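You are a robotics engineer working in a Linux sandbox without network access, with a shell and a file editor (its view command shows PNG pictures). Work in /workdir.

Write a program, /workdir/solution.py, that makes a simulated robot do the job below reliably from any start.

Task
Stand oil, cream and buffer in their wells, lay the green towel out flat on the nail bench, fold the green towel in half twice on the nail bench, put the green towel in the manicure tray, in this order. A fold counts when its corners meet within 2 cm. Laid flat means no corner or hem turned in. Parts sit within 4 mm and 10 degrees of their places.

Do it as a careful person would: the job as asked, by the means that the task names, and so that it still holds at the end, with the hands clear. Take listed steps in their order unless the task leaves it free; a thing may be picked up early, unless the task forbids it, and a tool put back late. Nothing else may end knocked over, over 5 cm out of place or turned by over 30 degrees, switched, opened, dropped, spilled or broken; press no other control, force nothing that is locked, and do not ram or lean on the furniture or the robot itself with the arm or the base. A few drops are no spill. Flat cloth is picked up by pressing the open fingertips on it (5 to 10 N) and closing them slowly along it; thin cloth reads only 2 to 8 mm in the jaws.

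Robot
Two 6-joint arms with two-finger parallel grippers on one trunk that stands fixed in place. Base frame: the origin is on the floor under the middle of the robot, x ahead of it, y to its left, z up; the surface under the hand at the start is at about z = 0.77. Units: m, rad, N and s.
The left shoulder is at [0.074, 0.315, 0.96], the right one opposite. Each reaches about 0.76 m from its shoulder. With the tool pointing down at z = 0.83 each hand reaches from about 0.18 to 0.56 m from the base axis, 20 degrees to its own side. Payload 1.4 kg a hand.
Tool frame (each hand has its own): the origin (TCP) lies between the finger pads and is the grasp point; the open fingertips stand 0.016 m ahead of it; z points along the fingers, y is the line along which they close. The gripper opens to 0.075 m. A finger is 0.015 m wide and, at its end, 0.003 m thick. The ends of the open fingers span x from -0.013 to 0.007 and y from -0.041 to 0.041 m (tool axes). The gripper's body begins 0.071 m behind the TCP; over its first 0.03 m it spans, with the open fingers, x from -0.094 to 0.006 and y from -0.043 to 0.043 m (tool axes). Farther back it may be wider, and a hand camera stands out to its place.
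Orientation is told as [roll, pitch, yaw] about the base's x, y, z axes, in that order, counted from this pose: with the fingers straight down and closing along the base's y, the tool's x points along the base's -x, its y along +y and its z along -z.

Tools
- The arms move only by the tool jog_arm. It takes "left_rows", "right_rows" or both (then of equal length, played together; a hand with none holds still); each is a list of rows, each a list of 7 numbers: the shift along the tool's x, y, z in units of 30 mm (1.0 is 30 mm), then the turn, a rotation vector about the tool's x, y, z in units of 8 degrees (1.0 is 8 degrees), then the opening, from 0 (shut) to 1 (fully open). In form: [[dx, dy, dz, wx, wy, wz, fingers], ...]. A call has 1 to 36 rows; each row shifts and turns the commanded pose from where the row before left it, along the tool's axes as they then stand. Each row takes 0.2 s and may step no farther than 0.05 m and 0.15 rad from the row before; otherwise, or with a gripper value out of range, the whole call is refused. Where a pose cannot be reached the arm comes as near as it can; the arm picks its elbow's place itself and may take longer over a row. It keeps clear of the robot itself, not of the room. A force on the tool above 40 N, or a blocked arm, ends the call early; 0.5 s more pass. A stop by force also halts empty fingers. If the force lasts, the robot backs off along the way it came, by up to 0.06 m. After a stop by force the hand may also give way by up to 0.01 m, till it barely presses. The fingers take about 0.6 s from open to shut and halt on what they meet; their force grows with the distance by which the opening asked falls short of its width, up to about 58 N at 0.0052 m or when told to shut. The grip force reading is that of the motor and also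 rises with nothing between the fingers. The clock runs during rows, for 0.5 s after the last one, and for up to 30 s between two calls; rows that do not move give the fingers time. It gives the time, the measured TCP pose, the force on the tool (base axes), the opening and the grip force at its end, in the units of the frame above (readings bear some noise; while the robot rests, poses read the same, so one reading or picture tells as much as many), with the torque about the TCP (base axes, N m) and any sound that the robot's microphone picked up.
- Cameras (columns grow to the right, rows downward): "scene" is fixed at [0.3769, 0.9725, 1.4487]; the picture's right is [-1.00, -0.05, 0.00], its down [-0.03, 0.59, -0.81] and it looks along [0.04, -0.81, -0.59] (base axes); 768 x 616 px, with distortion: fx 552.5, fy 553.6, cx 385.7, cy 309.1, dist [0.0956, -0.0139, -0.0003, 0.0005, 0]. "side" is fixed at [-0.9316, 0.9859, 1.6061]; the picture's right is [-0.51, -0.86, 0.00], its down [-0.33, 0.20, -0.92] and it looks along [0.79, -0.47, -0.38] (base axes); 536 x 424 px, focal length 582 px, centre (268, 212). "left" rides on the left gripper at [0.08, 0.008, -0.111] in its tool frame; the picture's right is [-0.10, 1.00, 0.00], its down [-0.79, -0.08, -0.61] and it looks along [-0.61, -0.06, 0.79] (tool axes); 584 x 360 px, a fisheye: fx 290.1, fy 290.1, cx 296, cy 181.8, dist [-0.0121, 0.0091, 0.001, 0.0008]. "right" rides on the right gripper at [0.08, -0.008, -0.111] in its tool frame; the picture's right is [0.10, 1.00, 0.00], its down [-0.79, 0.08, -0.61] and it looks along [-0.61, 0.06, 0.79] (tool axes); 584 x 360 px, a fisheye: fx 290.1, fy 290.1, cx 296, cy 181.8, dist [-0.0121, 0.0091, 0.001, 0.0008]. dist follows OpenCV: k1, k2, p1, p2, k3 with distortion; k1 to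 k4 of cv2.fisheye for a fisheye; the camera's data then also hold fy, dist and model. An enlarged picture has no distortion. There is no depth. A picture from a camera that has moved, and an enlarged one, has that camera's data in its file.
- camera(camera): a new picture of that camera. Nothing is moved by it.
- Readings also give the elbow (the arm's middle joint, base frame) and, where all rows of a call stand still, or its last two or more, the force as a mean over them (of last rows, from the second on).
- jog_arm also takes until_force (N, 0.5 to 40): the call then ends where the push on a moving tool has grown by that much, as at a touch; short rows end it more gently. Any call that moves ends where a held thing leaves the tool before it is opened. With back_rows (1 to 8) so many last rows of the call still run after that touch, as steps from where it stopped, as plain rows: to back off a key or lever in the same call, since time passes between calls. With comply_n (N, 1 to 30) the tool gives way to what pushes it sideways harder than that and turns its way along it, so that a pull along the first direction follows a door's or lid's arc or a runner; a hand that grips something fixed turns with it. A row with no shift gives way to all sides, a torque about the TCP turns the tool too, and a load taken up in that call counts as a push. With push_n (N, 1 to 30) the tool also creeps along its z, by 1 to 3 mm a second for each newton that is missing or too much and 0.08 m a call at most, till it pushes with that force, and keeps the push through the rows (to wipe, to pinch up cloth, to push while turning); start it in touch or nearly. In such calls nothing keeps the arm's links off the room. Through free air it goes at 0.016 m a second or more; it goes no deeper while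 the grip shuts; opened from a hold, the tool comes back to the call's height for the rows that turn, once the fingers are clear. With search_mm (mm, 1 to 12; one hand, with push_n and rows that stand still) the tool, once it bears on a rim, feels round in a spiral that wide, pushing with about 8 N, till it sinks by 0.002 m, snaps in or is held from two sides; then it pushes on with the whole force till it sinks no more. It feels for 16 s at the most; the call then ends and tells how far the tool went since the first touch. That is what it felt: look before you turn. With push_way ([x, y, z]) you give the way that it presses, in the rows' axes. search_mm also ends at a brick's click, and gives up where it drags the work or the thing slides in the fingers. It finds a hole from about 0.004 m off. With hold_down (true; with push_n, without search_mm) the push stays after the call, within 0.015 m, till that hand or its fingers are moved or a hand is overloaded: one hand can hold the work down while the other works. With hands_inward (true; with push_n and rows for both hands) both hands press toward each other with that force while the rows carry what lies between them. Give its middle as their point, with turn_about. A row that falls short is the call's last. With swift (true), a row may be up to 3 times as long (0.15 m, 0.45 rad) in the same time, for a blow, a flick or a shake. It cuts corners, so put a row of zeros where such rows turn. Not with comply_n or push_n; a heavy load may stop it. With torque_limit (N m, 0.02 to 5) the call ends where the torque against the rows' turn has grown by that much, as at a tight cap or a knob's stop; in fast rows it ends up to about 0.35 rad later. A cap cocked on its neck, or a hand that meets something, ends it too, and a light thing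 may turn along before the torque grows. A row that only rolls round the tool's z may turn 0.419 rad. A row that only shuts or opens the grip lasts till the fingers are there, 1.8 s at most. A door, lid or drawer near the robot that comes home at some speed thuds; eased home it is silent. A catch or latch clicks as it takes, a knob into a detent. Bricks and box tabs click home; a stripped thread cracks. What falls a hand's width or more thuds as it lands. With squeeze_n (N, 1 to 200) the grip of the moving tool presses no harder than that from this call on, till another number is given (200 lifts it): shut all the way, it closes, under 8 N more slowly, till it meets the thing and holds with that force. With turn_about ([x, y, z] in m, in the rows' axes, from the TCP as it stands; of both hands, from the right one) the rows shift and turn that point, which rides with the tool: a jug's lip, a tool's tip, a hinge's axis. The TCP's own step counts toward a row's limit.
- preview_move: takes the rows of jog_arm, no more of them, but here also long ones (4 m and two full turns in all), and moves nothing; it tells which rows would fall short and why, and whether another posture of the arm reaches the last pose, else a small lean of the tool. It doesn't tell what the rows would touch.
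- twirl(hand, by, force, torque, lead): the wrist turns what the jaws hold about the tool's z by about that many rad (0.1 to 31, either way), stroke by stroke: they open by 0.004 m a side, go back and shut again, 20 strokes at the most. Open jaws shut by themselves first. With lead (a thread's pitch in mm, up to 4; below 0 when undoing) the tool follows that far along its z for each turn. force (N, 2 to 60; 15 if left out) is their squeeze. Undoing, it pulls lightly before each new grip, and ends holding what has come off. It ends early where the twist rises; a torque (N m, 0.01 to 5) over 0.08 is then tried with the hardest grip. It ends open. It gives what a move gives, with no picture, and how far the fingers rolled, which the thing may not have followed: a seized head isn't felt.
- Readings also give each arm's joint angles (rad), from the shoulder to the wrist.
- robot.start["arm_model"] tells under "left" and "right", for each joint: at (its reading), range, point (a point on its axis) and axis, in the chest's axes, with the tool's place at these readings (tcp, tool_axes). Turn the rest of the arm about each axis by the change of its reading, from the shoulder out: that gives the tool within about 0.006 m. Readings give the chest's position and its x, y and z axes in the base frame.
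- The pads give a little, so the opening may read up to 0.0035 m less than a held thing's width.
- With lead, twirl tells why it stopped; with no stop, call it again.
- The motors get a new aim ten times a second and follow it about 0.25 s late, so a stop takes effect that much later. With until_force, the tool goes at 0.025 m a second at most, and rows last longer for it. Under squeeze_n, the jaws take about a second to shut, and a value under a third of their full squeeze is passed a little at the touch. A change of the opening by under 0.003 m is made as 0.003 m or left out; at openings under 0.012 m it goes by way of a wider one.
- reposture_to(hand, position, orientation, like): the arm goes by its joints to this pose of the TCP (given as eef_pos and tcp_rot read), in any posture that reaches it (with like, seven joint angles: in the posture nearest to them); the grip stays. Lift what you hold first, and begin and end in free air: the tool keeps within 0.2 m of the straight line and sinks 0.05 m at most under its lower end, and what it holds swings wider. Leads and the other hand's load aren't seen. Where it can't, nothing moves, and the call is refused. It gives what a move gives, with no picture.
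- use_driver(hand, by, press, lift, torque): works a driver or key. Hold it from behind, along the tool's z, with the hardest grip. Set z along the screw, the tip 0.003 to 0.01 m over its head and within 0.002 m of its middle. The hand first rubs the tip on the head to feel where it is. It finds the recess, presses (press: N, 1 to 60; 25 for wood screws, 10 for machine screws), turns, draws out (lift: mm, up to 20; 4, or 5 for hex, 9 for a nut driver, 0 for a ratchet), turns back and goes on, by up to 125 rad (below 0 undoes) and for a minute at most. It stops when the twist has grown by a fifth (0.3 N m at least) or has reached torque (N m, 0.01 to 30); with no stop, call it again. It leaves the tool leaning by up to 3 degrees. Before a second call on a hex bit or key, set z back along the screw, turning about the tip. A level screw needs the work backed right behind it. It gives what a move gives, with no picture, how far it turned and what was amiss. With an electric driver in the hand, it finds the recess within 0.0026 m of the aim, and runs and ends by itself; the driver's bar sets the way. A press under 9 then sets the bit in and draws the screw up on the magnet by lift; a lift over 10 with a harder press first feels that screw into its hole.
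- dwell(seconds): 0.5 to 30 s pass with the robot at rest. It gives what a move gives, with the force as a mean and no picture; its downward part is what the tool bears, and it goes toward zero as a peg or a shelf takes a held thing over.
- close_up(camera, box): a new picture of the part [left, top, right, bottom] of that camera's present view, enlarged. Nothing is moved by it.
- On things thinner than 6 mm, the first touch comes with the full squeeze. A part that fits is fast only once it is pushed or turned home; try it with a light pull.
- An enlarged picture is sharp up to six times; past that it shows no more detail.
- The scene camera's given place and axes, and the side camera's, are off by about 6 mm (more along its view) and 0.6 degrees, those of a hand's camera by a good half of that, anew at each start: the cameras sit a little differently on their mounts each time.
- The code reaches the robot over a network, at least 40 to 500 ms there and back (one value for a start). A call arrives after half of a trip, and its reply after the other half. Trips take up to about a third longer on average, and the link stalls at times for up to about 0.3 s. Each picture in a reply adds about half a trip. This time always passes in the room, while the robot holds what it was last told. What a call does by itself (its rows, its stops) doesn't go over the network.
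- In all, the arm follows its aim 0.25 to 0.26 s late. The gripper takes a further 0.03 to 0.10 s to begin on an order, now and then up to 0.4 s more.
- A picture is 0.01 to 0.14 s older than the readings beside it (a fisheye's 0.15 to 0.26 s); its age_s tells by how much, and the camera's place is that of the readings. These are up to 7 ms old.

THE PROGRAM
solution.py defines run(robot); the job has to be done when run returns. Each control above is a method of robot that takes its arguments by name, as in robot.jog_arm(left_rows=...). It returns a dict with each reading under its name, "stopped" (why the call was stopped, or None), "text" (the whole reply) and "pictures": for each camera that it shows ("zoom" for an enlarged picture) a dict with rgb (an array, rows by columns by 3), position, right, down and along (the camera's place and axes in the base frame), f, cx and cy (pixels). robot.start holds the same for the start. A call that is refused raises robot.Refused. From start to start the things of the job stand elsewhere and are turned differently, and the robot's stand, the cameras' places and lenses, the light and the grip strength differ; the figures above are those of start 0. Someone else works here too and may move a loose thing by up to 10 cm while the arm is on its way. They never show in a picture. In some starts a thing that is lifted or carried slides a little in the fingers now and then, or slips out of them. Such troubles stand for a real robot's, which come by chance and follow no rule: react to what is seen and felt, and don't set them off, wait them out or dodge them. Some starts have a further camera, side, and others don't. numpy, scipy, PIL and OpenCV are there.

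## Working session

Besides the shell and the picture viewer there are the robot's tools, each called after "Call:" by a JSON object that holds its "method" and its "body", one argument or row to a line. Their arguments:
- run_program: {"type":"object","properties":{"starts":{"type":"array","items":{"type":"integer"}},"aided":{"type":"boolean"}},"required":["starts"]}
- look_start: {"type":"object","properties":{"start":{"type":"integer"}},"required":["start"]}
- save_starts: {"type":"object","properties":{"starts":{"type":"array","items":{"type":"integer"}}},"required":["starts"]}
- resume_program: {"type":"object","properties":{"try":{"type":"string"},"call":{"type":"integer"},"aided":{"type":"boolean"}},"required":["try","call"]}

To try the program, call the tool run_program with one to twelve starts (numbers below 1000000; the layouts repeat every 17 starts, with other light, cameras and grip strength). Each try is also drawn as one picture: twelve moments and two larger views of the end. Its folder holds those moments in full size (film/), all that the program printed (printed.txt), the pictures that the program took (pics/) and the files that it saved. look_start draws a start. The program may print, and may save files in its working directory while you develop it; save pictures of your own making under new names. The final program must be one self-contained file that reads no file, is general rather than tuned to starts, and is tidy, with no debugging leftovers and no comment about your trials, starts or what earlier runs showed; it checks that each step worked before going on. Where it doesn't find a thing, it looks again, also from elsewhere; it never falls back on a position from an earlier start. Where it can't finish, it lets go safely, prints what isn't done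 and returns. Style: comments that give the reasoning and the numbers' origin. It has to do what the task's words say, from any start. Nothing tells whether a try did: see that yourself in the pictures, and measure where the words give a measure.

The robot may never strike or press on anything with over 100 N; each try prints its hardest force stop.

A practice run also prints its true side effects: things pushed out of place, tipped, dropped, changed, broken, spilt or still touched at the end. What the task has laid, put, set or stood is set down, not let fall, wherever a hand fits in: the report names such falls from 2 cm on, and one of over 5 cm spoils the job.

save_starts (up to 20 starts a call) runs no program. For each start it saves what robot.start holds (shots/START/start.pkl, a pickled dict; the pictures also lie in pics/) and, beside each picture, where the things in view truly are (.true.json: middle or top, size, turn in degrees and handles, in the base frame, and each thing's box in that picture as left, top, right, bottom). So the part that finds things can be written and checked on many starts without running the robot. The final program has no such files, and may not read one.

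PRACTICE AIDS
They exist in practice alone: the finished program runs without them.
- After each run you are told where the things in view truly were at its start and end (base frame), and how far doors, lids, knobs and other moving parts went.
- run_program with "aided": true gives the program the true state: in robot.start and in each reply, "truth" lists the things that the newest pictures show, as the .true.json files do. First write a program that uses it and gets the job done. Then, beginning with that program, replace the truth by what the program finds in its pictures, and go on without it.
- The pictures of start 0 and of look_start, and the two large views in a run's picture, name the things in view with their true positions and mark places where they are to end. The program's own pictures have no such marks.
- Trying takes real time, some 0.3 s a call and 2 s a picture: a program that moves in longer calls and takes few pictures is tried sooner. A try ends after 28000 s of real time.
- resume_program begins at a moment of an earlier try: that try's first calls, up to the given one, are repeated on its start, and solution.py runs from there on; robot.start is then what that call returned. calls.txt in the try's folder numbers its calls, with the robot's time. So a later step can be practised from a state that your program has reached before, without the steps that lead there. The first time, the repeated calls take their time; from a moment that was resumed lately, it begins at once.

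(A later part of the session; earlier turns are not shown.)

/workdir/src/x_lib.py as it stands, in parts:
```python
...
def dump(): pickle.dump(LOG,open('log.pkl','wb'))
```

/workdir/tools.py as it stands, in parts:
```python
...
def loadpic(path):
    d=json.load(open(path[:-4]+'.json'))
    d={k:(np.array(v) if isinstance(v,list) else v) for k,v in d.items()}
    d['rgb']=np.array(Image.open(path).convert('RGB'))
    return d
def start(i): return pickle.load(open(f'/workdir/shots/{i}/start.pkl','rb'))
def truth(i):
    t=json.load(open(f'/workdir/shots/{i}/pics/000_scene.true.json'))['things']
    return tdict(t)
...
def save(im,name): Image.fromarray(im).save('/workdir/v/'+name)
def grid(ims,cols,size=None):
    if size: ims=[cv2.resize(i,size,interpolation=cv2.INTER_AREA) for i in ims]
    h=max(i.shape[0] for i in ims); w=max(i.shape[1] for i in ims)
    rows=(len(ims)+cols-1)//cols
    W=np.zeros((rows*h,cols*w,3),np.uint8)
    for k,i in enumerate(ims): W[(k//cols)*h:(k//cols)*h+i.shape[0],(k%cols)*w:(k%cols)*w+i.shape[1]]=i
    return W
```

View /workdir/v/g.png

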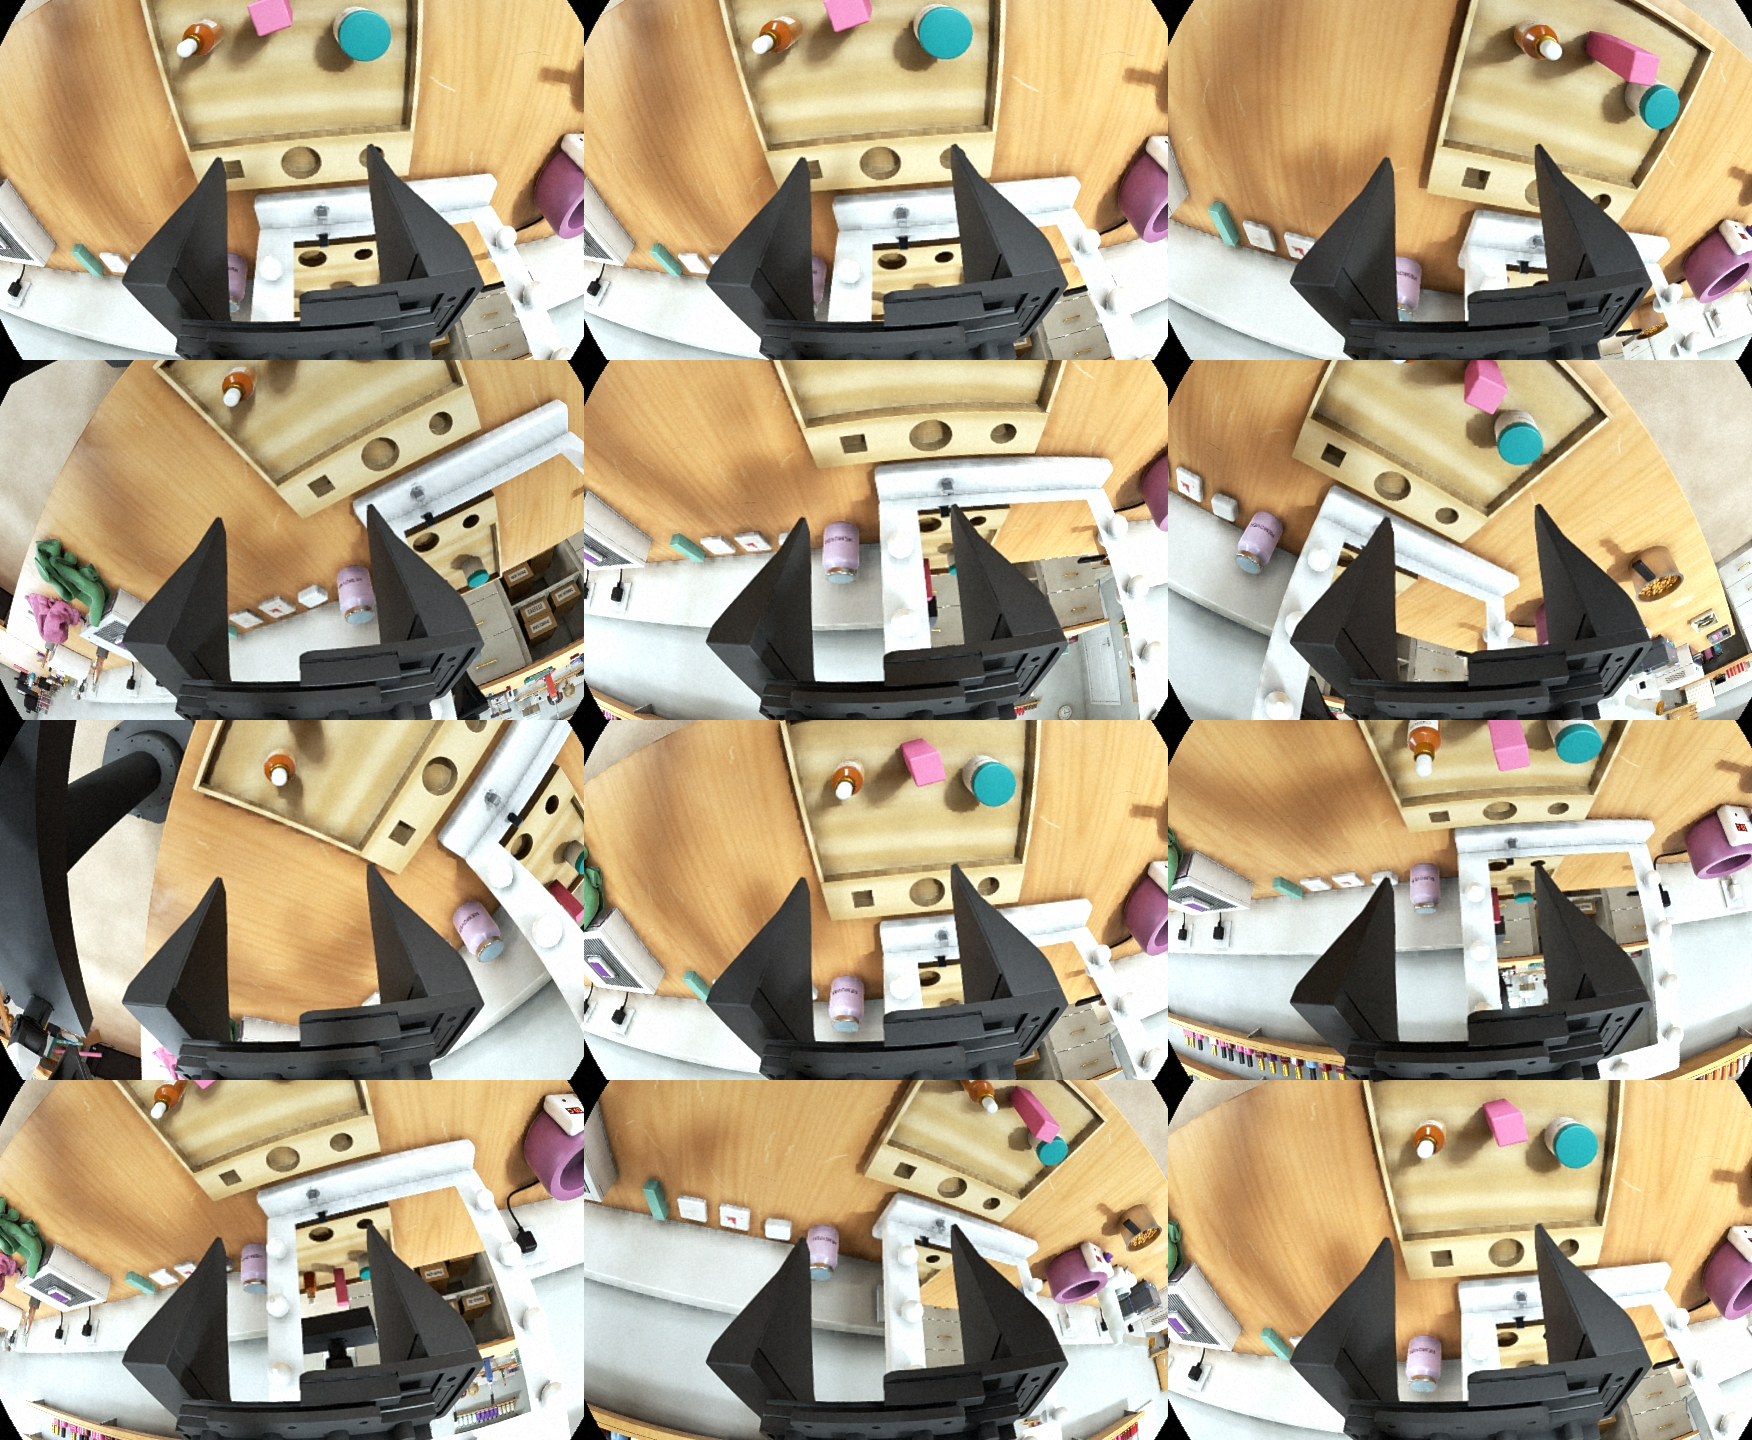

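```bash
cd /workdir; cat > src/x_vis.py <<'EOF'
import numpy as np, cv2
from scipy.spatial.transform import Rotation as Rot
from scipy.optimize import least_squares
from scipy import ndimage as ndi
class View:
    def __init__(s,p):
        s.rgb=p['rgb']; s.p=np.array(p['position'],float)
        s.R=Rot.from_matrix(np.array([p['right'],p['down'],p['along']],float).T).as_matrix()
        s.f=np.array([p['f'],p.get('fy',p['f'])]); s.c=np.array([p['cx'],p['cy']]); s.model=p.get('model'); s.k=p.get('dist')
    def pix(s,c):
        if s.model=='fisheye':
            r=np.hypot(c[...,0],c[...,1])+1e-12; t=np.arctan2(r,c[...,2]); k=s.k; t2=t*t
            xy=c[...,:2]*(t*(1+t2*(k[0]+t2*(k[1]+t2*(k[2]+t2*k[3]))))/r)[...,None]
        else:
            xy=c[...,:2]/np.maximum(c[...,2:],1e-6)
            if s.model=='radial':
                k=s.k; x,y=xy[...,0],xy[...,1]; r2=np.minimum(x*x+y*y,2.0); g=1+r2*(k[0]+r2*(k[1]+r2*k[4]))
                xy=np.stack([x*g+2*k[2]*x*y+k[3]*(r2+2*x*x),y*g+k[2]*(r2+2*y*y)+2*k[3]*x*y],-1)
        return xy*s.f+s.c
    def project(s,X): return s.pix((np.asarray(X,float)-s.p)@s.R)
def sample(img,uv,border=0):
    uv=np.asarray(uv,np.float32); sh=uv.shape[:-1]; n=int(np.prod(sh)); pad=(-n)%1024
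    m=np.concatenate([uv.reshape(-1,2),np.zeros((pad,2),np.float32)]).reshape(-1,1024,2)
    o=cv2.remap(img,m,None,cv2.INTER_LINEAR,borderMode=cv2.BORDER_CONSTANT,borderValue=border)
    return o.reshape((-1,)+img.shape[2:])[:n].reshape(sh+img.shape[2:])
def tray_edges():
    P=[];N=[];W=[];K=[]
    def line(a,b,n,w,k,step=0.005):
        a,b=np.array(a),np.array(b); m=max(int(np.linalg.norm(b-a)/step),2)
        for t in (np.arange(m)+0.5)/m: P.append(a+(b-a)*t); N.append(n); W.append(w); K.append(k)
    line((-.136,.138),(.136,.138),(0,-1),1,0); line((-.136,-.138),(.136,-.138),(0,1),1,1)
    for g in(-1,1):
        line((g*.136,-.138),(g*.136,.138),(-g,0),1,2+(g>0)); line((g*.130,-.13),(g*.130,.07),(g,0),1,4+(g>0))
    line((-.128,.072),(.128,.072),(0,1),1,6); line((-.128,-.132),(.128,-.132),(0,-1),1,7)
    for k,(x,r) in enumerate(((-.085,.016),(0,.024))):
        for a in np.arange(0,2*np.pi,0.0025/r): n=np.array([np.cos(a),np.sin(a)]); P.append(np.array([x,.105])+r*n); N.append(n); W.append(1); K.append(8+k)
    c=np.array([.0875,.105]); h=.0135
    for n in((1,0),(-1,0),(0,1),(0,-1)):
        n=np.array(n); t=n[::-1]; line(c+n*h-t*h*.85,c+n*h+t*h*.85,n,1,10,0.0025)
    z=lambda A:np.c_[np.array(A,float),np.zeros(len(A))]
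    return z(P),z(N),np.array(K)
EP,EN,EK=tray_edges()
def tray_image(v,blur):
    a=cv2.GaussianBlur(v.rgb.astype(np.float32),(0,0),blur)+8
    F=2.0*np.log(a[...,1])-1.0*np.log(a[...,0])
    wood=(a[...,0]>1.04*a[...,2])&(a[...,1]>0.98*a[...,2])&(a[...,0]>0.95*a[...,1])&(a[...,0]>50)
    F[~wood]=np.nan
    return F
def fit_tray(v,R,t,wide=True):
    """R,t: tray -> camera"""
    if wide:
        F=tray_image(v,1.5); A=(EP+0.0025*EN)@R.T+t; B=(EP-0.003*EN)@R.T+t
        g=np.radians(np.arange(-8,8.1,0.7)); cand=[]
        for rz in np.radians(np.arange(-6,6.1,2)):
            for sc in(0.95,1,1.05):
                W=np.array([[a,b,rz] for a in g for b in g]); Q=Rot.from_rotvec(W).as_matrix()
                sh=t*(sc-1)
                d=sample(F,v.pix(np.einsum('nij,mj->nmi',Q,A[::2]+sh)),np.nan)-sample(F,v.pix(np.einsum('nij,mj->nmi',Q,B[::2]+sh)),np.nan)
                S=np.nansum(np.clip(d,-0.15,0.25),1); i=np.argmax(S); cand.append((S[i],Q[i],sc))
        _,Q,sc=max(cand,key=lambda c:c[0]); R,t=Q@R,Q@t*sc
    F=tray_image(v,0.8)
    for reach in(7,5,3,2,2):
        uv=v.pix(EP@R.T+t); tang=v.pix((EP+1e-4*np.cross(EN,[0,0,1]))@R.T+t)-uv; tang/=np.linalg.norm(tang,axis=1)[:,None]
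        n=tang[:,::-1]*[1,-1]; n*=np.sign(np.sum(n*(v.pix((EP+1e-4*EN)@R.T+t)-uv),1))[:,None]
        o=np.arange(-reach-1,reach+1.01,0.25); prof=sample(F,uv[:,None]+o[None,:,None]*n[:,None],np.nan)
        g=np.nan_to_num(prof[:,8:]-prof[:,:-8],nan=0); oo=o[4:-4]
        i=np.argmax(g*np.exp(-0.5*(oo/reach)**2),1); k=np.arange(len(i))
        for _ in range(4):
            i=np.clip(i,1,len(oo)-2); i=i+(g[k,i+1]>g[k,i])*1-((g[k,i-1]>g[k,i])&(g[k,i+1]<=g[k,i]))*1
        ok=(g[k,i]>0.04)&(i>0)&(i<len(oo)-1)&np.isfinite(prof).all(1)
        q=uv+oo[i][:,None]*n; w=np.minimum(g[k,i]/0.15,1)
        def res(x):
            Q=Rot.from_rotvec(x[:3]).as_matrix()
            return np.r_[(np.sum((v.pix(EP[ok]@(Q@R).T+t+x[3:])-q[ok])*n[ok],1))*w[ok],x[:3]*5,x[3:]*20]
        r=least_squares(res,np.zeros(6),loss='cauchy',f_scale=0.15*reach+0.1,x_scale=[1,1,1,.2,.2,.2]); R=Rot.from_rotvec(r.x[:3]).as_matrix()@R; t=t+r.x[3:]
    e=r.fun[:-6]
    return R,t,dict(n=int((abs(e)<0.7).sum()),rms=float(np.median(abs(e))),q=q[ok],e=e,k=EK[ok],J=r.jac,ok=ok,nrm=n[ok])
EOF
cat > an1.py <<'EOF'
import sys; sys.path.insert(0,'src')
from tools import *; from x_vis import *; from x_lib import *
out={}
for st in (0,2,4,8):
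    d=f'runs/004_start{st}'; L=[l for l in pickle.load(open(d+'/log.pkl','rb')) if l['kind']=='pic']
    fs=sorted(glob.glob(d+'/pics/*_left.png'))[1:]; T=truth(st)['manicure tray']; Rt=Rot.from_euler('z',T['yaw'],degrees=True).as_matrix(); pt=np.array(T['centre'][:2]+[0.792])
    ims=[]; out[st]=[]
    for l,f in zip(L,fs):
        v=View(loadpic(f)); R,t,info=fit_tray(v,v.R.T@Rt,v.R.T@(pt-v.p))
        Rc=Rt@R.T; pc=pt-Rc@t
        dR=Rc@v.R.T; tcp=np.array(l['rep']['left_eef_pos']); tt=pc+dR@(tcp-v.p)
        print(st,info['n'],'%.2f'%info['rms'],'rot',np.round(np.degrees(Rot.from_matrix(dR).as_rotvec()),1),'cam',np.round((pc-v.p)*1000,1),'tcp',np.round((tt-tcp)*1000,1),np.round(l['rep']['left_joint angles'],2)[[0,1,3,4,5,6]])
        out[st].append((l['rep'],v.R,v.p,Rc,pc,info))
        im=v.rgb.copy()
        for u in v.pix(EP@R.T+t): cv2.circle(im,(int(round(u[0])),int(round(u[1]))),0,(0,0,255),-1)
        ims.append(im[:300,60:540])
    save(grid(ims,4),f'fit{st}.png')
pickle.dump(out,open('fit1.pkl','wb'))
EOF
time python3 an1.py
```

```text
0 281 0.26 rot [-0.3  1.8 -0.2] cam [13.1 -2.6 -4.4] tcp [ 9.5 -3.4 -7. ] [-0.33  0.72  0.88  1.52  1.57 -0.34]
0 253 0.27 rot [-0.4  1.8 -0.4] cam [13.7 -4.3 -4.7] tcp [10.3 -5.7 -7.2] [-0.34  0.78  0.8   1.52  1.57 -0.34]
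0 297 0.41 rot [ 0.5  1.6 -0.4] cam [10.3 -0.5 -6. ] tcp [ 7.4 -0.1 -7.9] [-0.07  0.67  1.05  1.44  1.57  0.26]
0 240 0.28 rot [-0.3  2.7 -0.4] cam [13.5 -4.6 -3. ] tcp [ 8.4 -5.8 -6.4] [-0.22  0.5   1.1   1.42  1.47 -0.72]
0 220 0.28 rot [-0.1  2.5 -0.3] cam [14.  -5.  -2.5] tcp [10.8 -5.7 -7.6] [-0.25  0.3   1.51  0.92  1.45 -0.25]
0 314 0.43 rot [-0.6  1.9 -0.5] cam [11.3  0.9 -2.9] tcp [ 8.6 -0.6 -6. ] [-0.4   0.39  1.31  1.26  1.62  0.36]
0 163 0.28 rot [0.9 1.  0.2] cam [-11.1  -5.2   7.3] tcp [-12.8  -3.3   5.5] [-0.03  0.39  1.35  1.4   1.58 -1.05]
0 198 0.44 rot [-0.1  3.4 -1.1] cam [13.5 -8.6 14.2] tcp [  6.6 -10.4   9.4] [-0.23  0.5   1.16  1.46  1.58 -0.24]
0 304 0.29 rot [-0.2  1.8  0. ] cam [11.6 -6.  -3.6] tcp [10.  -6.1 -7.7] [-0.38 -0.25  2.09  0.74  1.37 -0.31]
0 232 0.29 rot [-1.1  2.4 -0.3] cam [14.4 -5.  -4.8] tcp [10.8 -7.1 -8.7] [-0.52  0.5   0.9   1.46  1.33 -0.74]
0 303 0.44 rot [1.2 1.9 0.1] cam [14.7  2.  -4.2] tcp [12.1  3.7 -6.5] [0.15 0.27 1.25 1.33 1.78 0.63]
0 191 0.47 rot [ 0.2  3.4 -0.7] cam [ 13.9 -10.4  13.8] tcp [  7.2 -11.1   9.1] [-0.24  0.5   1.16  1.46  1.58 -0.22]
2 307 0.25 rot [-0.  -0.4 -0.2] cam [-1.2  2.5 -3.2] tcp [-0.4  2.2 -2.5] [-0.22  0.75  0.86  1.51  1.57 -0.23]
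2 306 0.25 rot [-0.  -0.5 -0.4] cam [-1.   0.4 -1.5] tcp [-0.1 -0.2 -0.8] [-0.23  0.79  0.81  1.53  1.57 -0.23]
2 308 0.26 rot [ 0.3 -0.4 -0.2] cam [-1.7  1.8 -2.6] tcp [-0.9  2.1 -2. ] [0.04 0.74 0.95 1.46 1.57 0.37]
2 299 0.27 rot [-0.5  0.1 -0.5] cam [ 2.1  4.4 -1.3] tcp [ 1.5  2.9 -0.9] [-0.1   0.53  1.07  1.4   1.48 -0.6 ]
2 260 0.26 rot [ 0.1 -0.1 -0.4] cam [-0.1  0.8 -2. ] tcp [-0.1 -0.  -1.9] [-0.12  0.33  1.51  0.88  1.51 -0.12]
2 336 0.26 rot [ 0.4 -0.2 -0.4] cam [-1.8 -1.6 -1.4] tcp [-1.1 -1.4 -0.7] [-0.28  0.38  1.34  1.24  1.64  0.49]
2 274 0.26 rot [-0.7 -0.1 -0.2] cam [ 1.9  5.9 -1. ] tcp [ 1.8  4.4 -0.1] [ 0.1   0.43  1.27  1.4   1.58 -0.93]
2 341 0.26 rot [ 0.2 -0.8 -0.5] cam [-1.9  1.3 -2.6] tcp [-0.5  0.9 -1.5] [-0.11  0.53  1.13  1.46  1.58 -0.12]
2 284 0.25 rot [ 0.4 -0.7 -0.2] cam [-2.7  0.3 -4.1] tcp [-2.1  0.1 -2.5] [-0.19 -0.25  2.11  0.68  1.47 -0.15]
2 317 0.25 rot [-0.4 -0.2 -0.5] cam [ 0.6  4.2 -2.2] tcp [ 0.7  2.8 -1.5] [-0.39  0.45  1.01  1.39  1.37 -0.61]
2 336 0.26 rot [ 0.6 -0.4 -0.2] cam [-2.   1.  -2.6] tcp [-1.4  1.4 -1.4] [0.27 0.38 1.1  1.38 1.81 0.75]
2 321 0.27 rot [ 0.2 -0.7 -0.3] cam [-2.2  1.5 -2.1] tcp [-0.8  1.4 -1. ] [-0.12  0.54  1.13  1.46  1.58 -0.1 ]
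4 258 0.26 rot [ 0.1  3.6 -0. ] cam [13.   4.   4.7] tcp [ 6.3  4.2 -0.8] [0.13 0.78 0.82 1.45 1.57 0.13]
4 267 0.27 rot [-0.1  3.7  0.1] cam [12.8  4.6  4.7] tcp [ 6.   4.7 -1. ] [0.08 0.82 0.78 1.44 1.57 0.09]
4 251 0.27 rot [ 0.5  3.7 -0.3] cam [13.1  5.4  4.2] tcp [ 6.3  5.8 -1.6] [0.16 0.83 0.76 1.44 1.57 0.25]
4 302 0.29 rot [-0.1  3.9  0.1] cam [11.1 -1.2  1.3] tcp [ 4.6 -1.3 -3. ] [ 0.03  0.69  0.85  1.46  1.46 -0.71]
4 244 0.45 rot [-0.6  4.3 -0.5] cam [10.5  3.6  1.8] tcp [ 4.8  2.1 -6.1] [ 0.    0.45  1.36  0.91  1.46 -0.22]
4 221 0.47 rot [-1.3  4.  -0.3] cam [9.  4.5 7. ] tcp [ 2.3  1.9 -0.2] [-0.14  0.54  1.12  1.3   1.62  0.39]
4 289 0.27 rot [0.5 4.  0.4] cam [13.2 -1.6 -0.9] tcp [ 5.9 -0.5 -2.6] [ 0.21  0.55  1.16  1.42  1.58 -1.06]
4 282 0.40 rot [-0.6  3.6 -0.2] cam [14.   3.9  4.4] tcp [ 7.2  2.5 -0.4] [ 0.01  0.67  0.93  1.46  1.58 -0.23]
4 290 0.29 rot [-0.8  3.6 -0.3] cam [6.9 1.8 0.2] tcp [ 3.6  0.5 -7. ] [-0.11 -0.11  2.02  0.65  1.39 -0.28]
4 278 0.30 rot [-1.5  3.3 -0.1] cam [ 9.5 -1.1 -0.6] tcp [ 5.2 -3.3 -4.8] [-0.24  0.68  0.67  1.44  1.34 -0.69]
4 249 0.48 rot [1.5 4.6 0. ] cam [14.3  5.6  4. ] tcp [ 8.   7.8 -4. ] [0.36 0.42 1.08 1.34 1.77 0.61]
4 277 0.28 rot [-0.6  3.7 -0. ] cam [14.5  4.2  4.3] tcp [ 7.6  3.1 -0.7] [ 0.01  0.68  0.92  1.46  1.58 -0.21]
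8 228 0.24 rot [ 1.3 -1.5  1.3] cam [ 1.2 -1.3 -0.1] tcp [4.1 3.1 1.9] [-0.11  0.73  0.89  1.5   1.57 -0.11]
8 218 0.24 rot [ 1.4 -1.3  1.1] cam [ 1.9 -4.2  0.1] tcp [4.6 0.1 2. ] [-0.13  0.82  0.78  1.52  1.57 -0.13]
8 260 0.28 rot [ 1.5 -1.3  1.1] cam [ 3.  -2.8 -1.1] tcp [5.1 1.6 1.2] [0.13 0.81 0.83 1.51 1.57 0.47]
8 208 0.24 rot [ 1.1 -1.4  1.2] cam [-1.2 -4.9  2.4] tcp [ 2.3 -1.3  3.4] [ 0.01  0.58  1.01  1.42  1.5  -0.49]
8 172 0.24 rot [ 0.6 -0.9  1.4] cam [ 1.8 -5.4  4. ] tcp [ 3.1 -1.7  5.8] [-0.01  0.36  1.48  0.88  1.55 -0.02]
8 245 0.23 rot [ 0.8 -1.4  1. ] cam [0.8 2.6 0.8] tcp [2.1 5.2 3.7] [-0.16  0.39  1.34  1.25  1.66  0.6 ]
8 199 0.23 rot [ 0.9 -2.   1.3] cam [-3.8 -4.9  3. ] tcp [ 1.7 -2.3  3.3] [ 0.21  0.51  1.18  1.44  1.58 -0.83]
8 249 0.25 rot [ 1.4 -1.8  0.9] cam [ 0.1 -3.5 -0.1] tcp [3.6 0.5 2.4] [-0.01  0.57  1.08  1.47  1.58 -0.02]
8 210 0.25 rot [ 0.5 -1.5  1.6] cam [-0.7 -4.2  3.8] tcp [ 0.6 -0.1  7.2] [-0.01 -0.22  2.09  0.66  1.58 -0.02]
8 196 0.25 rot [ 0.7 -0.6  1.3] cam [ 3.  -1.1  4.2] tcp [4.6 2.4 5. ] [-0.27  0.41  1.07  1.33  1.41 -0.49]
8 280 0.28 rot [ 0.1 -1.6  1.4] cam [ 1.5 -0.3  4.8] tcp [2.5 2.3 7.8] [0.36 0.52 0.9  1.47 1.83 0.85]
8 242 0.25 rot [ 1.3 -2.   1.1] cam [ 0.1 -2.7  0. ] tcp [3.8 1.5 3. ] [-0.01  0.57  1.06  1.46  1.58  0.01]
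real	1m4.079s
user	0m57.215s
sys	0m9.095s
```

View /workdir/v/fit0.png

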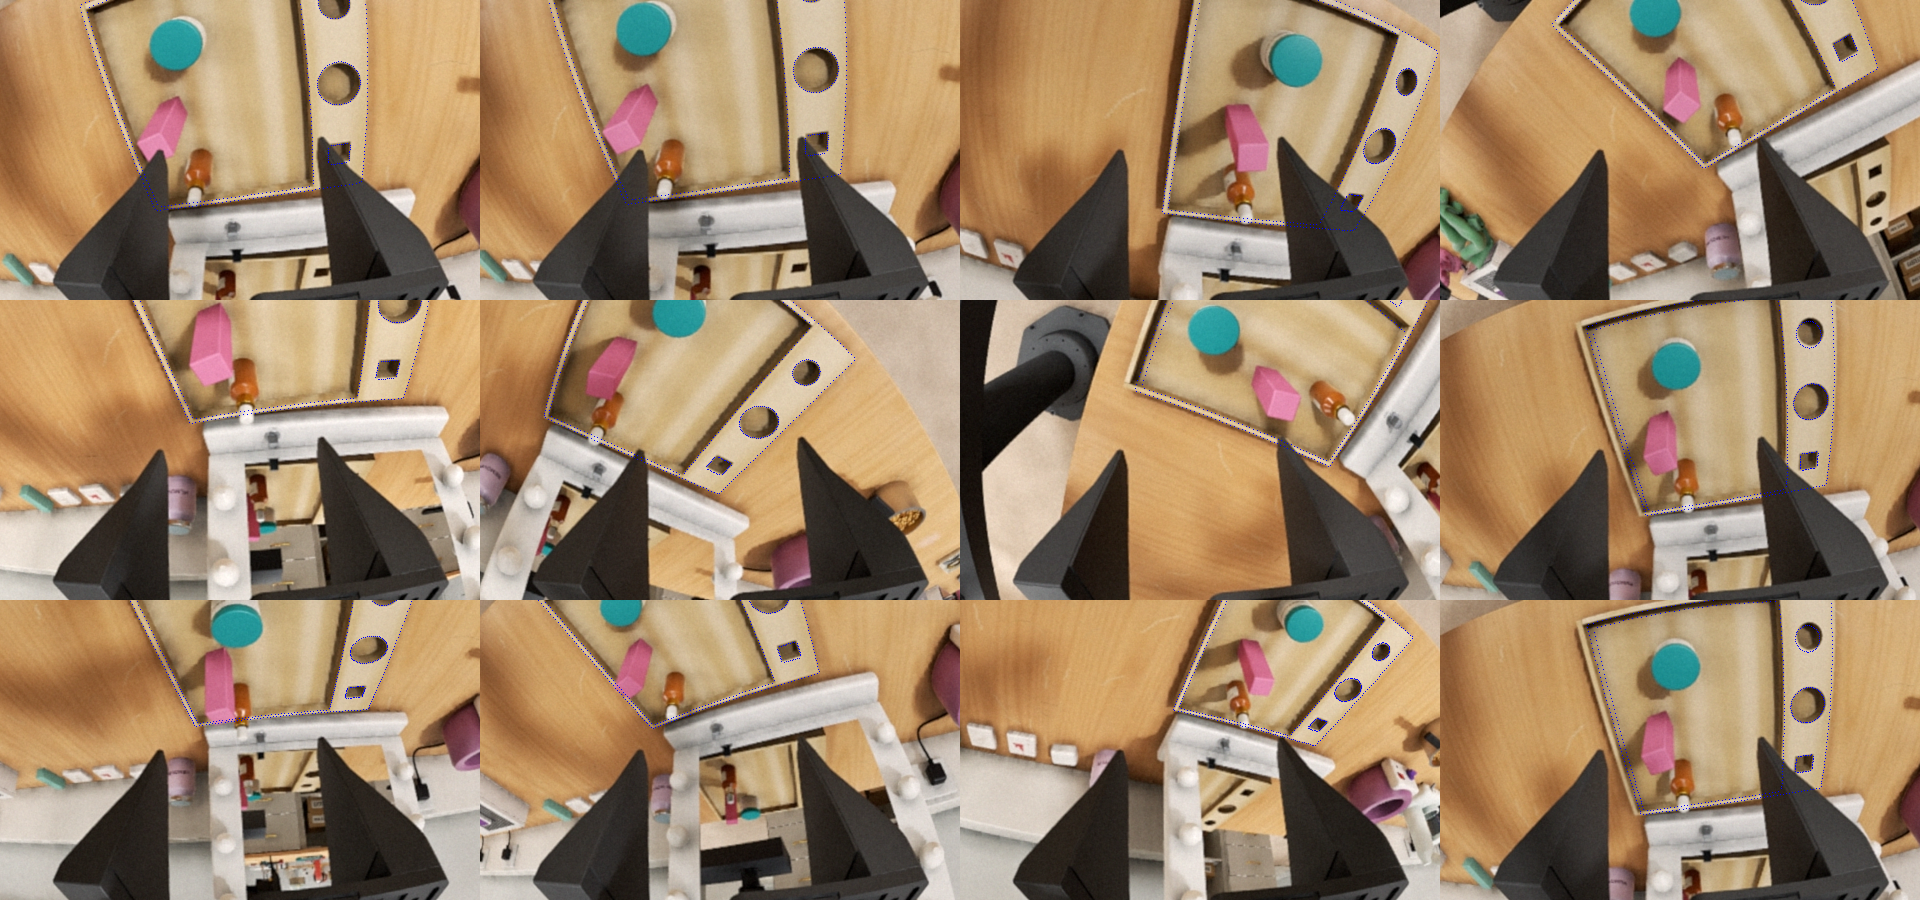

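```bash
cd /workdir; cat > an2.py <<'EOF'
import sys; sys.path.insert(0,'src')
from tools import *; from x_vis import *; from x_lib import *
out=pickle.load(open('fit1.pkl','rb'))
J=[0,1,3,4,5,6]
def fk(m,q):
    R=np.eye(3); t=np.zeros(3)
    for j,a in zip(J,q):
        Q=Rot.from_rotvec(np.array(m['axis'][j])*(a-m['at'][j])).as_matrix(); p=np.array(m['point'][j])
        t=t+R@(p-Q@p); R=R@Q
    return R@m['tcp']+t+[0,0,0.96],R@np.array(m['tool_axes']).T
for st in out:
    m=start(st)['arm_model']['left']; D=[o for k,o in enumerate(out[st]) if not(st==0 and k in(6,7,11))]
    print(st,'fk err',np.abs([fk(m,np.array(o[0]['left_joint angles'])[J])[0]-o[0]['left_eef_pos'] for o in D]).max(0))
    def res(x,show=False):
        r=[]
        for rep,R0,p0,Rc,pc,info in D:
            q=np.array(rep['left_joint angles'])[J]; p,R=fk(m,q); p2,R2=fk(m,q+x[:6])
            Rm=R.T@R0; pm=R.T@(p0-p)
            Rp=R2@Rot.from_rotvec(x[6:9]).as_matrix()@Rm; pp=p2+R2@(pm+x[9:12])
            Rw=Rot.from_rotvec([0,0,x[12]]).as_matrix(); c=np.array([.47,.35,0]); Rp=Rw@Rp; pp=c+Rw@(pp-c)
            dr=Rot.from_matrix(Rc@Rp.T).as_rotvec(); g=Rp[:,2]*0.25
            dp=pc+Rc[:,2]*0.25-pp-g
            r+=[dr/0.004,dp/0.0012]
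            if show: print('   ',np.round(np.degrees(dr),1),np.round(dp*1000,1), np.round(rep['left_contact_force'],0))
        return np.concatenate(r+[x[:6]/0.04,x[6:9]/0.005,x[9:12]/0.003,x[12:]/0.005])
    r=least_squares(res,np.zeros(13),loss='soft_l1'); print(np.round(np.degrees(r.x[:9]),2),np.round(r.x[9:12]*1000,1)); res(r.x,True)
m=start(0)['arm_model']['left']
for h in('left','right'):
  m=start(0)['arm_model'][h]
  print(fk(m,np.zeros(6)), fk(m,[0,0,np.pi/2,np.pi/2,np.pi/2,0]))
EOF
time python3 an2.py
```

```text
0 fk err [0.0005 0.0004 0.0007]
[ 0.59  1.52 -0.38  1.04  0.73  0.14  0.29 -0.24  0.02] [-11.4  -1.4   1.7]
    [ 0.  -0.2  0.2] [0.1 1.9 2.7] [-10.  -4.  -5.]
    [-0.1 -0.3 -0.1] [ 1.2 -0.7  2.8] [-8. -3. -4.]
    [ 0.1 -0.3 -0. ] [-0.7  0.3  2.1] [10.  2.  2.]
    [-0.2  0.5 -0.1] [0.1 3.9 0.9] [6. 1. 2.]
    [ 0.1  0.4 -0.1] [ 1.  -0.7 -2.3] [8. 2. 3.]
    [-0.3 -0.  -0.1] [ 0.3 -5.3  0.8] [-9. -3. -5.]
    [ 0.4 -0.2  0.2] [ 0.9 -1.7 -5.7] [5. 1. 4.]
    [-0.3  0.4 -0. ] [-0.   0.  -2.4] [-9. -7. -8.]
    [0.3 0.2 0.4] [ 1.6  2.3 -1.3] [-6.  1. -6.]
2 fk err [0.0004 0.0005 0.0005]
[ 0.07  0.44  0.1  -0.23  0.06 -0.27  0.03 -0.76 -0.02] [ 2.5  1.5 -1. ]
    [ 0.  -0.   0.1] [-0.1  0.9 -1.1] [-11.  -2.  -4.]
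    [ 0.  -0.  -0.1] [ 0.3 -1.8  0.7] [-10.  -3.  -3.]
    [-0.   0.   0.1] [ 0.1  1.3 -0.7] [11. -1.  2.]
    [-0.2  0.4 -0.1] [0.3 0.6 0.2] [10.  1.  4.]
    [ 0.   0.4 -0.1] [ 0.7 -1.7 -0.7] [8. 1. 3.]
    [-0.1  0.  -0. ] [ 0.3 -1.8  0.5] [-5. -2. -3.]
    [-0.1 -0.   0.2] [0.4 2.9 1.1] [-3.  0. -1.]
    [ 0.2 -0.3 -0.2] [ 0.2 -0.5 -0. ] [-9. -2. -6.]
    [ 0.3 -0.3  0. ] [-0.6 -1.3 -0.7] [ 5. -0.  4.]
    [-0.2  0.2 -0.1] [0.2 0.1 0. ] [-9. -5. -6.]
    [ 0.  -0.   0.1] [-0.3  1.6  0.2] [-9.  3. -7.]
    [ 0.2 -0.3  0.1] [-0.   0.3  0.4] [-9. -2. -3.]
4 fk err [0.0006 0.0004 0.0007]
[-0.19  2.66 -1.45  2.51 -0.38 -0.45  0.12  0.03 -0.04] [-11.8   3.5  -8.6]
    [ 0.1 -0.2  0. ] [ 0.6 -0.6  2.6] [-8.  1. -4.]
    [ 0.1 -0.1  0.2] [0.8 0.2 2.7] [-12.   1.  -6.]
    [ 0.4 -0.  -0.3] [ 1.1 -0.4  2.2] [-11.   1.  -4.]
    [0.2 0.1 0.1] [-0.8  2.6 -0.4] [ 9. -1.  4.]
    [-0.3  0.6 -0.3] [-0.2 -1.2 -4.8] [10. -0.  2.]
    [-0.3  0.4 -0.2] [-0.6 -7.   0.6] [-10.  -2.  -4.]
    [0.2 0.2 0.4] [ 3.   9.1 -0.4] [ 9. -1.  3.]
    [-0.2 -0.2 -0.2] [0.4 1.  2.3] [-12.   0.  -6.]
    [-0.2 -0.  -0.1] [  0.1  -1.8 -10.3] [ 6. -0.  3.]
    [-0.3 -0.3  0. ] [ 0.9 -2.7 -0.8] [-11.  -3.  -9.]
    [0.5 0.9 0.1] [ 1.6  1.7 -4.7] [-7.  3. -6.]
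    [-0.1 -0.1 -0. ] [0.6 1.6 1.8] [-10.   0.  -5.]
8 fk err [0.0005 0.0005 0.0008]
[ 0.32 -1.12  1.14 -1.32  1.14  1.6  -0.22 -0.1  -0.03] [-3.   0.4 -0.5]
    [-0.1 -0.2  0.2] [-0.3  2.3 -1.3] [-11.  -0.  -5.]
    [-0.1 -0.1  0. ] [-0.4 -0.9 -1.7] [-4. -2. -1.]
    [0.3 0.2 0.1] [ 0.3  0.6 -2. ] [-3.  1. -1.]
    [ 0.  0. -0.] [-1.3 -0.6 -0.6] [10. -0.  4.]
    [ 0.1  0.4 -0.1] [-0.2 -2.3 -0. ] [ 9. -1.  2.]
    [-0.5 -0.2 -0.3] [-0.3  0.9  0.3] [-9. -2. -4.]
    [ 0.1 -0.2  0.2] [-0.1 -0.3  0.1] [-7.  2. -3.]
    [ 0.1 -0.3 -0.2] [-0.  -0.5  0.1] [-10.   0.  -4.]
    [ 0.4 -0.1  0.1] [-1.4 -1.4  3.8] [ 4. -1.  4.]
    [-0.3  0.4 -0.1] [ 0.9  1.7 -0.2] [-9. -4. -7.]
    [-0.1  0.2  0. ] [-0.8  0.4  2. ] [-9.  4. -8.]
    [ 0.1 -0.5 -0. ] [0.5 0.5 0.8] [-3. -1.  1.]
(array([0.064 , 0.1337, 1.5429]), array([[ 1.    , -0.0002,  0.0001],
       [ 0.0001, -0.0001, -1.    ],
       [ 0.0002,  1.    , -0.    ]])) (array([0.281 , 0.3   , 1.0437]), array([[-1.    , -0.0001,  0.0002],
       [-0.0001,  1.    ,  0.    ],
       [-0.0001, -0.    , -1.    ]]))
(array([ 0.0639, -0.1337,  1.543 ]), array([[ 1.    , -0.    , -0.0001],
       [ 0.0001, -0.    ,  1.    ],
       [ 0.    , -1.    ,  0.    ]])) (array([ 0.281 , -0.3   ,  1.0437]), array([[-1.    , -0.0001, -0.    ],
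       [-0.0001,  1.    , -0.    ],
       [-0.    , -0.    , -1.    ]]))
real	0m2.555s
user	0m2.607s
sys	0m0.088s
```

```bash
cd /workdir; cat > an3.py <<'EOF'
import sys; sys.path.insert(0,'src')
from tools import *; from x_vis import *; from x_lib import *
out=pickle.load(open('fit1.pkl','rb'))
J=[0,1,3,4,5,6]
def fk(m,q,ex=None):
    R=np.eye(3); t=np.zeros(3)
    for i,(j,a) in enumerate(zip(J,q)):
        Q=Rot.from_rotvec(np.array(m['axis'][j])*(a-m['at'][j])).as_matrix(); p=np.array(m['point'][j])
        t=t+R@(p-Q@p); R=R@Q
        if ex is not None: t=t+R@ex[i]
    return R@m['tcp']+t+[0,0,0.96],R@np.array(m['tool_axes']).T
for name in('base','l1','l2','l3','l4'):
  print(name)
  for st in out:
    m=start(st)['arm_model']['left']; D=[o for k,o in enumerate(out[st]) if not(st==0 and k in(6,7,11))]
    def res(x,show=False):
        r=[]
        ex=np.zeros((6,3))
        if name!='base': ex[int(name[1])-1]=x[13:16]
        for rep,R0,p0,Rc,pc,info in D:
            q=np.array(rep['left_joint angles'])[J]; p,R=fk(m,q); p2,R2=fk(m,q+x[:6],ex)
            if name=='base': p2=p2+x[13:16]
            Rm=R.T@R0; pm=R.T@(p0-p)
            Rp=R2@Rot.from_rotvec(x[6:9]).as_matrix()@Rm; pp=p2+R2@(pm+x[9:12])
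            Rw=Rot.from_rotvec([0,0,x[12]]).as_matrix(); c=np.array([.47,.35,0]); Rp=Rw@Rp; pp=c+Rw@(pp-c)
            dr=Rot.from_matrix(Rc@Rp.T).as_rotvec(); g=Rp[:,2]*0.25
            dp=pc+Rc[:,2]*0.25-pp-g
            r+=[dr/0.004,dp/0.0012]
        if show: r=np.array(r); print('  rms deg',np.degrees(r[::2].std(0)*0.004),'mm',r[1::2].std(0)*1.2); return
        return np.concatenate(r+[x[:6]/0.04,x[6:9]/0.005,x[9:12]/0.003,x[12:13]/0.005,x[13:]/0.03])
    r=least_squares(res,np.zeros(16),loss='soft_l1'); print(' ',st,'%.1f'%r.cost,np.round(np.degrees(r.x[:9]),2),np.round(r.x[9:12]*1000,1),np.round(r.x[13:]*1000,1),end=''); res(r.x,True)
EOF
time python3 an3.py
```

```text
base
  0 18.4 [ 0.11  0.3   0.63  1.49  0.87 -0.25  0.44 -0.44  0.02] [-4.9 -0.8  3.2] [12.4 -2.3 -1.1]  rms deg [0.1987 0.2892 0.1504] mm [0.7288 1.105  0.6894]
  2 17.4 [ 0.13  0.17  0.17  0.02  0.06 -0.23  0.02 -0.8  -0.02] [ 3.5  1.3 -0.7] [ 2.2  0.7 -0.9]  rms deg [0.1489 0.2318 0.1218] mm [0.3566 1.178  0.6984]
  4 26.0 [-0.38  0.02  0.97  3.08 -0.48 -0.43 -0.03 -0.25 -0.03] [-3.6  1.8 -3.1] [18.3 -1.1 -2.3]  rms deg [0.2598 0.3157 0.1915] mm [0.988  0.7151 0.9349]
  8 22.2 [ 0.59 -0.26  0.41 -1.54  1.14  1.63 -0.23 -0.04 -0.03] [-3.8  0.1 -1.7] [-4.6  2.3  1.3]  rms deg [0.2218 0.2849 0.1419] mm [0.6294 1.2342 0.8228]
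l1
  0 26.8 [ 0.43  0.04  1.13  1.22  0.86 -0.06  0.41 -0.42  0.03] [-8.  -1.6  4.8] [7.8 5.7 0.5]  rms deg [0.2062 0.2908 0.1519] mm [0.6569 2.3508 0.8682]
  2 18.4 [ 0.08  0.33  0.22 -0.22  0.06 -0.26  0.02 -0.78 -0.02] [ 2.8  1.4 -0.7] [0.5 0.6 0.2]  rms deg [0.151  0.2321 0.1216] mm [0.3383 1.4291 0.6169]
  4 37.1 [ 0.59 -0.3   1.34  2.94 -0.47  0.15 -0.1  -0.17 -0.04] [-5.7  1.7  0.4] [17.2 -5.7  0.4]  rms deg [0.2474 0.3278 0.191 ] mm [0.9272 2.4966 1.011 ]
  8 21.8 [ 0.17 -0.07  0.41 -1.76  1.14  1.41 -0.19 -0.02 -0.03] [-3.9  0.4 -2.2] [-3.6 -4.2  2. ]  rms deg [0.223  0.2878 0.1403] mm [0.5935 1.2215 0.7857]
l2
  0 36.3 [ 0.11  0.61  0.5   1.13  0.83 -0.25  0.43 -0.3   0.02] [-10.4  -1.3   3.8] [5.6 0.1 1.9]  rms deg [0.2099 0.2925 0.1503] mm [0.8576 2.3519 2.6074]
  2 17.9 [ 0.07  0.26  0.25 -0.17  0.06 -0.27  0.03 -0.77 -0.02] [3.4 1.4 1.2] [0.4 0.3 2.2]  rms deg [0.1508 0.2323 0.1216] mm [0.2878 1.3485 0.5769]
  4 55.8 [ 0.79  0.48  0.29  3.03 -0.43  0.18 -0.04 -0.02 -0.04] [-7.6  2.4  1.4] [12.8 -0.3  6.2]  rms deg [0.256  0.3405 0.1914] mm [1.1817 2.4334 3.7346]
  8 25.8 [ 0.13 -0.04  0.09 -1.39  1.15  1.45 -0.19 -0.08 -0.03] [-3.1  0.5 -0.6] [-3.1 -4.3  0.4]  rms deg [0.2216 0.2893 0.1412] mm [0.6009 1.2352 1.5347]
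l3
  0 28.7 [ 0.36  0.39  0.97  0.98  0.81 -0.1   0.37 -0.38  0.02] [-8.7 -1.5  4.1] [6.6 3.7 1.3]  rms deg [0.2047 0.2961 0.1514] mm [0.7095 2.3421 1.5207]
  2 18.3 [ 0.07  0.35  0.   -0.02  0.06 -0.26  0.02 -0.78 -0.02] [ 2.8  1.4 -0.7] [ 0.6  0.6 -0.7]  rms deg [0.1509 0.2322 0.1217] mm [0.3347 1.4299 0.6045]
  4 41.4 [ 0.6   0.75  1.49  1.71 -0.45  0.16 -0.07 -0.14 -0.04] [-6.6  2.1 -1.6] [13.1 -2.1  6.8]  rms deg [0.2479 0.3323 0.1913] mm [0.845  2.6136 1.7287]
  8 22.6 [ 0.17 -0.41 -0.46 -0.55  1.12  1.42 -0.2  -0.02 -0.03] [-3.9  0.4 -2.4] [-2.1 -2.9 -4. ]  rms deg [0.2224 0.2872 0.1404] mm [0.5742 1.227  1.0522]
l4
  0 32.9 [ 0.3  -1.37  2.35  1.35  0.88 -0.14  0.45 -0.38  0.03] [-8.  -1.5  5.4] [11.9  8.5 -4.4]  rms deg [0.205  0.2883 0.1513] mm [0.7325 2.2813 1.9791]
  2 18.0 [-0.01  0.6   0.1  -0.39  0.06 -0.31  0.03 -0.76 -0.02] [3.  1.4 1.4] [ 0.3 -0.4  3.6]  rms deg [0.1524 0.2331 0.1215] mm [0.3475 1.3485 0.5935]
  4 49.3 [ 0.43  0.47  0.59  2.9  -0.43 -0.01 -0.04 -0.16 -0.04] [-4.8  2.2  9. ] [14.7 -5.5 10.6]  rms deg [0.2445 0.3317 0.1917] mm [0.7743 2.1278 3.1381]
  8 23.4 [ 0.08  0.5  -0.33 -1.61  1.12  1.41 -0.2   0.   -0.02] [-3.8  0.2 -0.5] [-4.4 -5.4  5.6]  rms deg [0.2229 0.2868 0.1401] mm [0.6006 1.2314 1.1061]
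real	0m14.154s
user	0m14.168s
sys	0m0.144s
```

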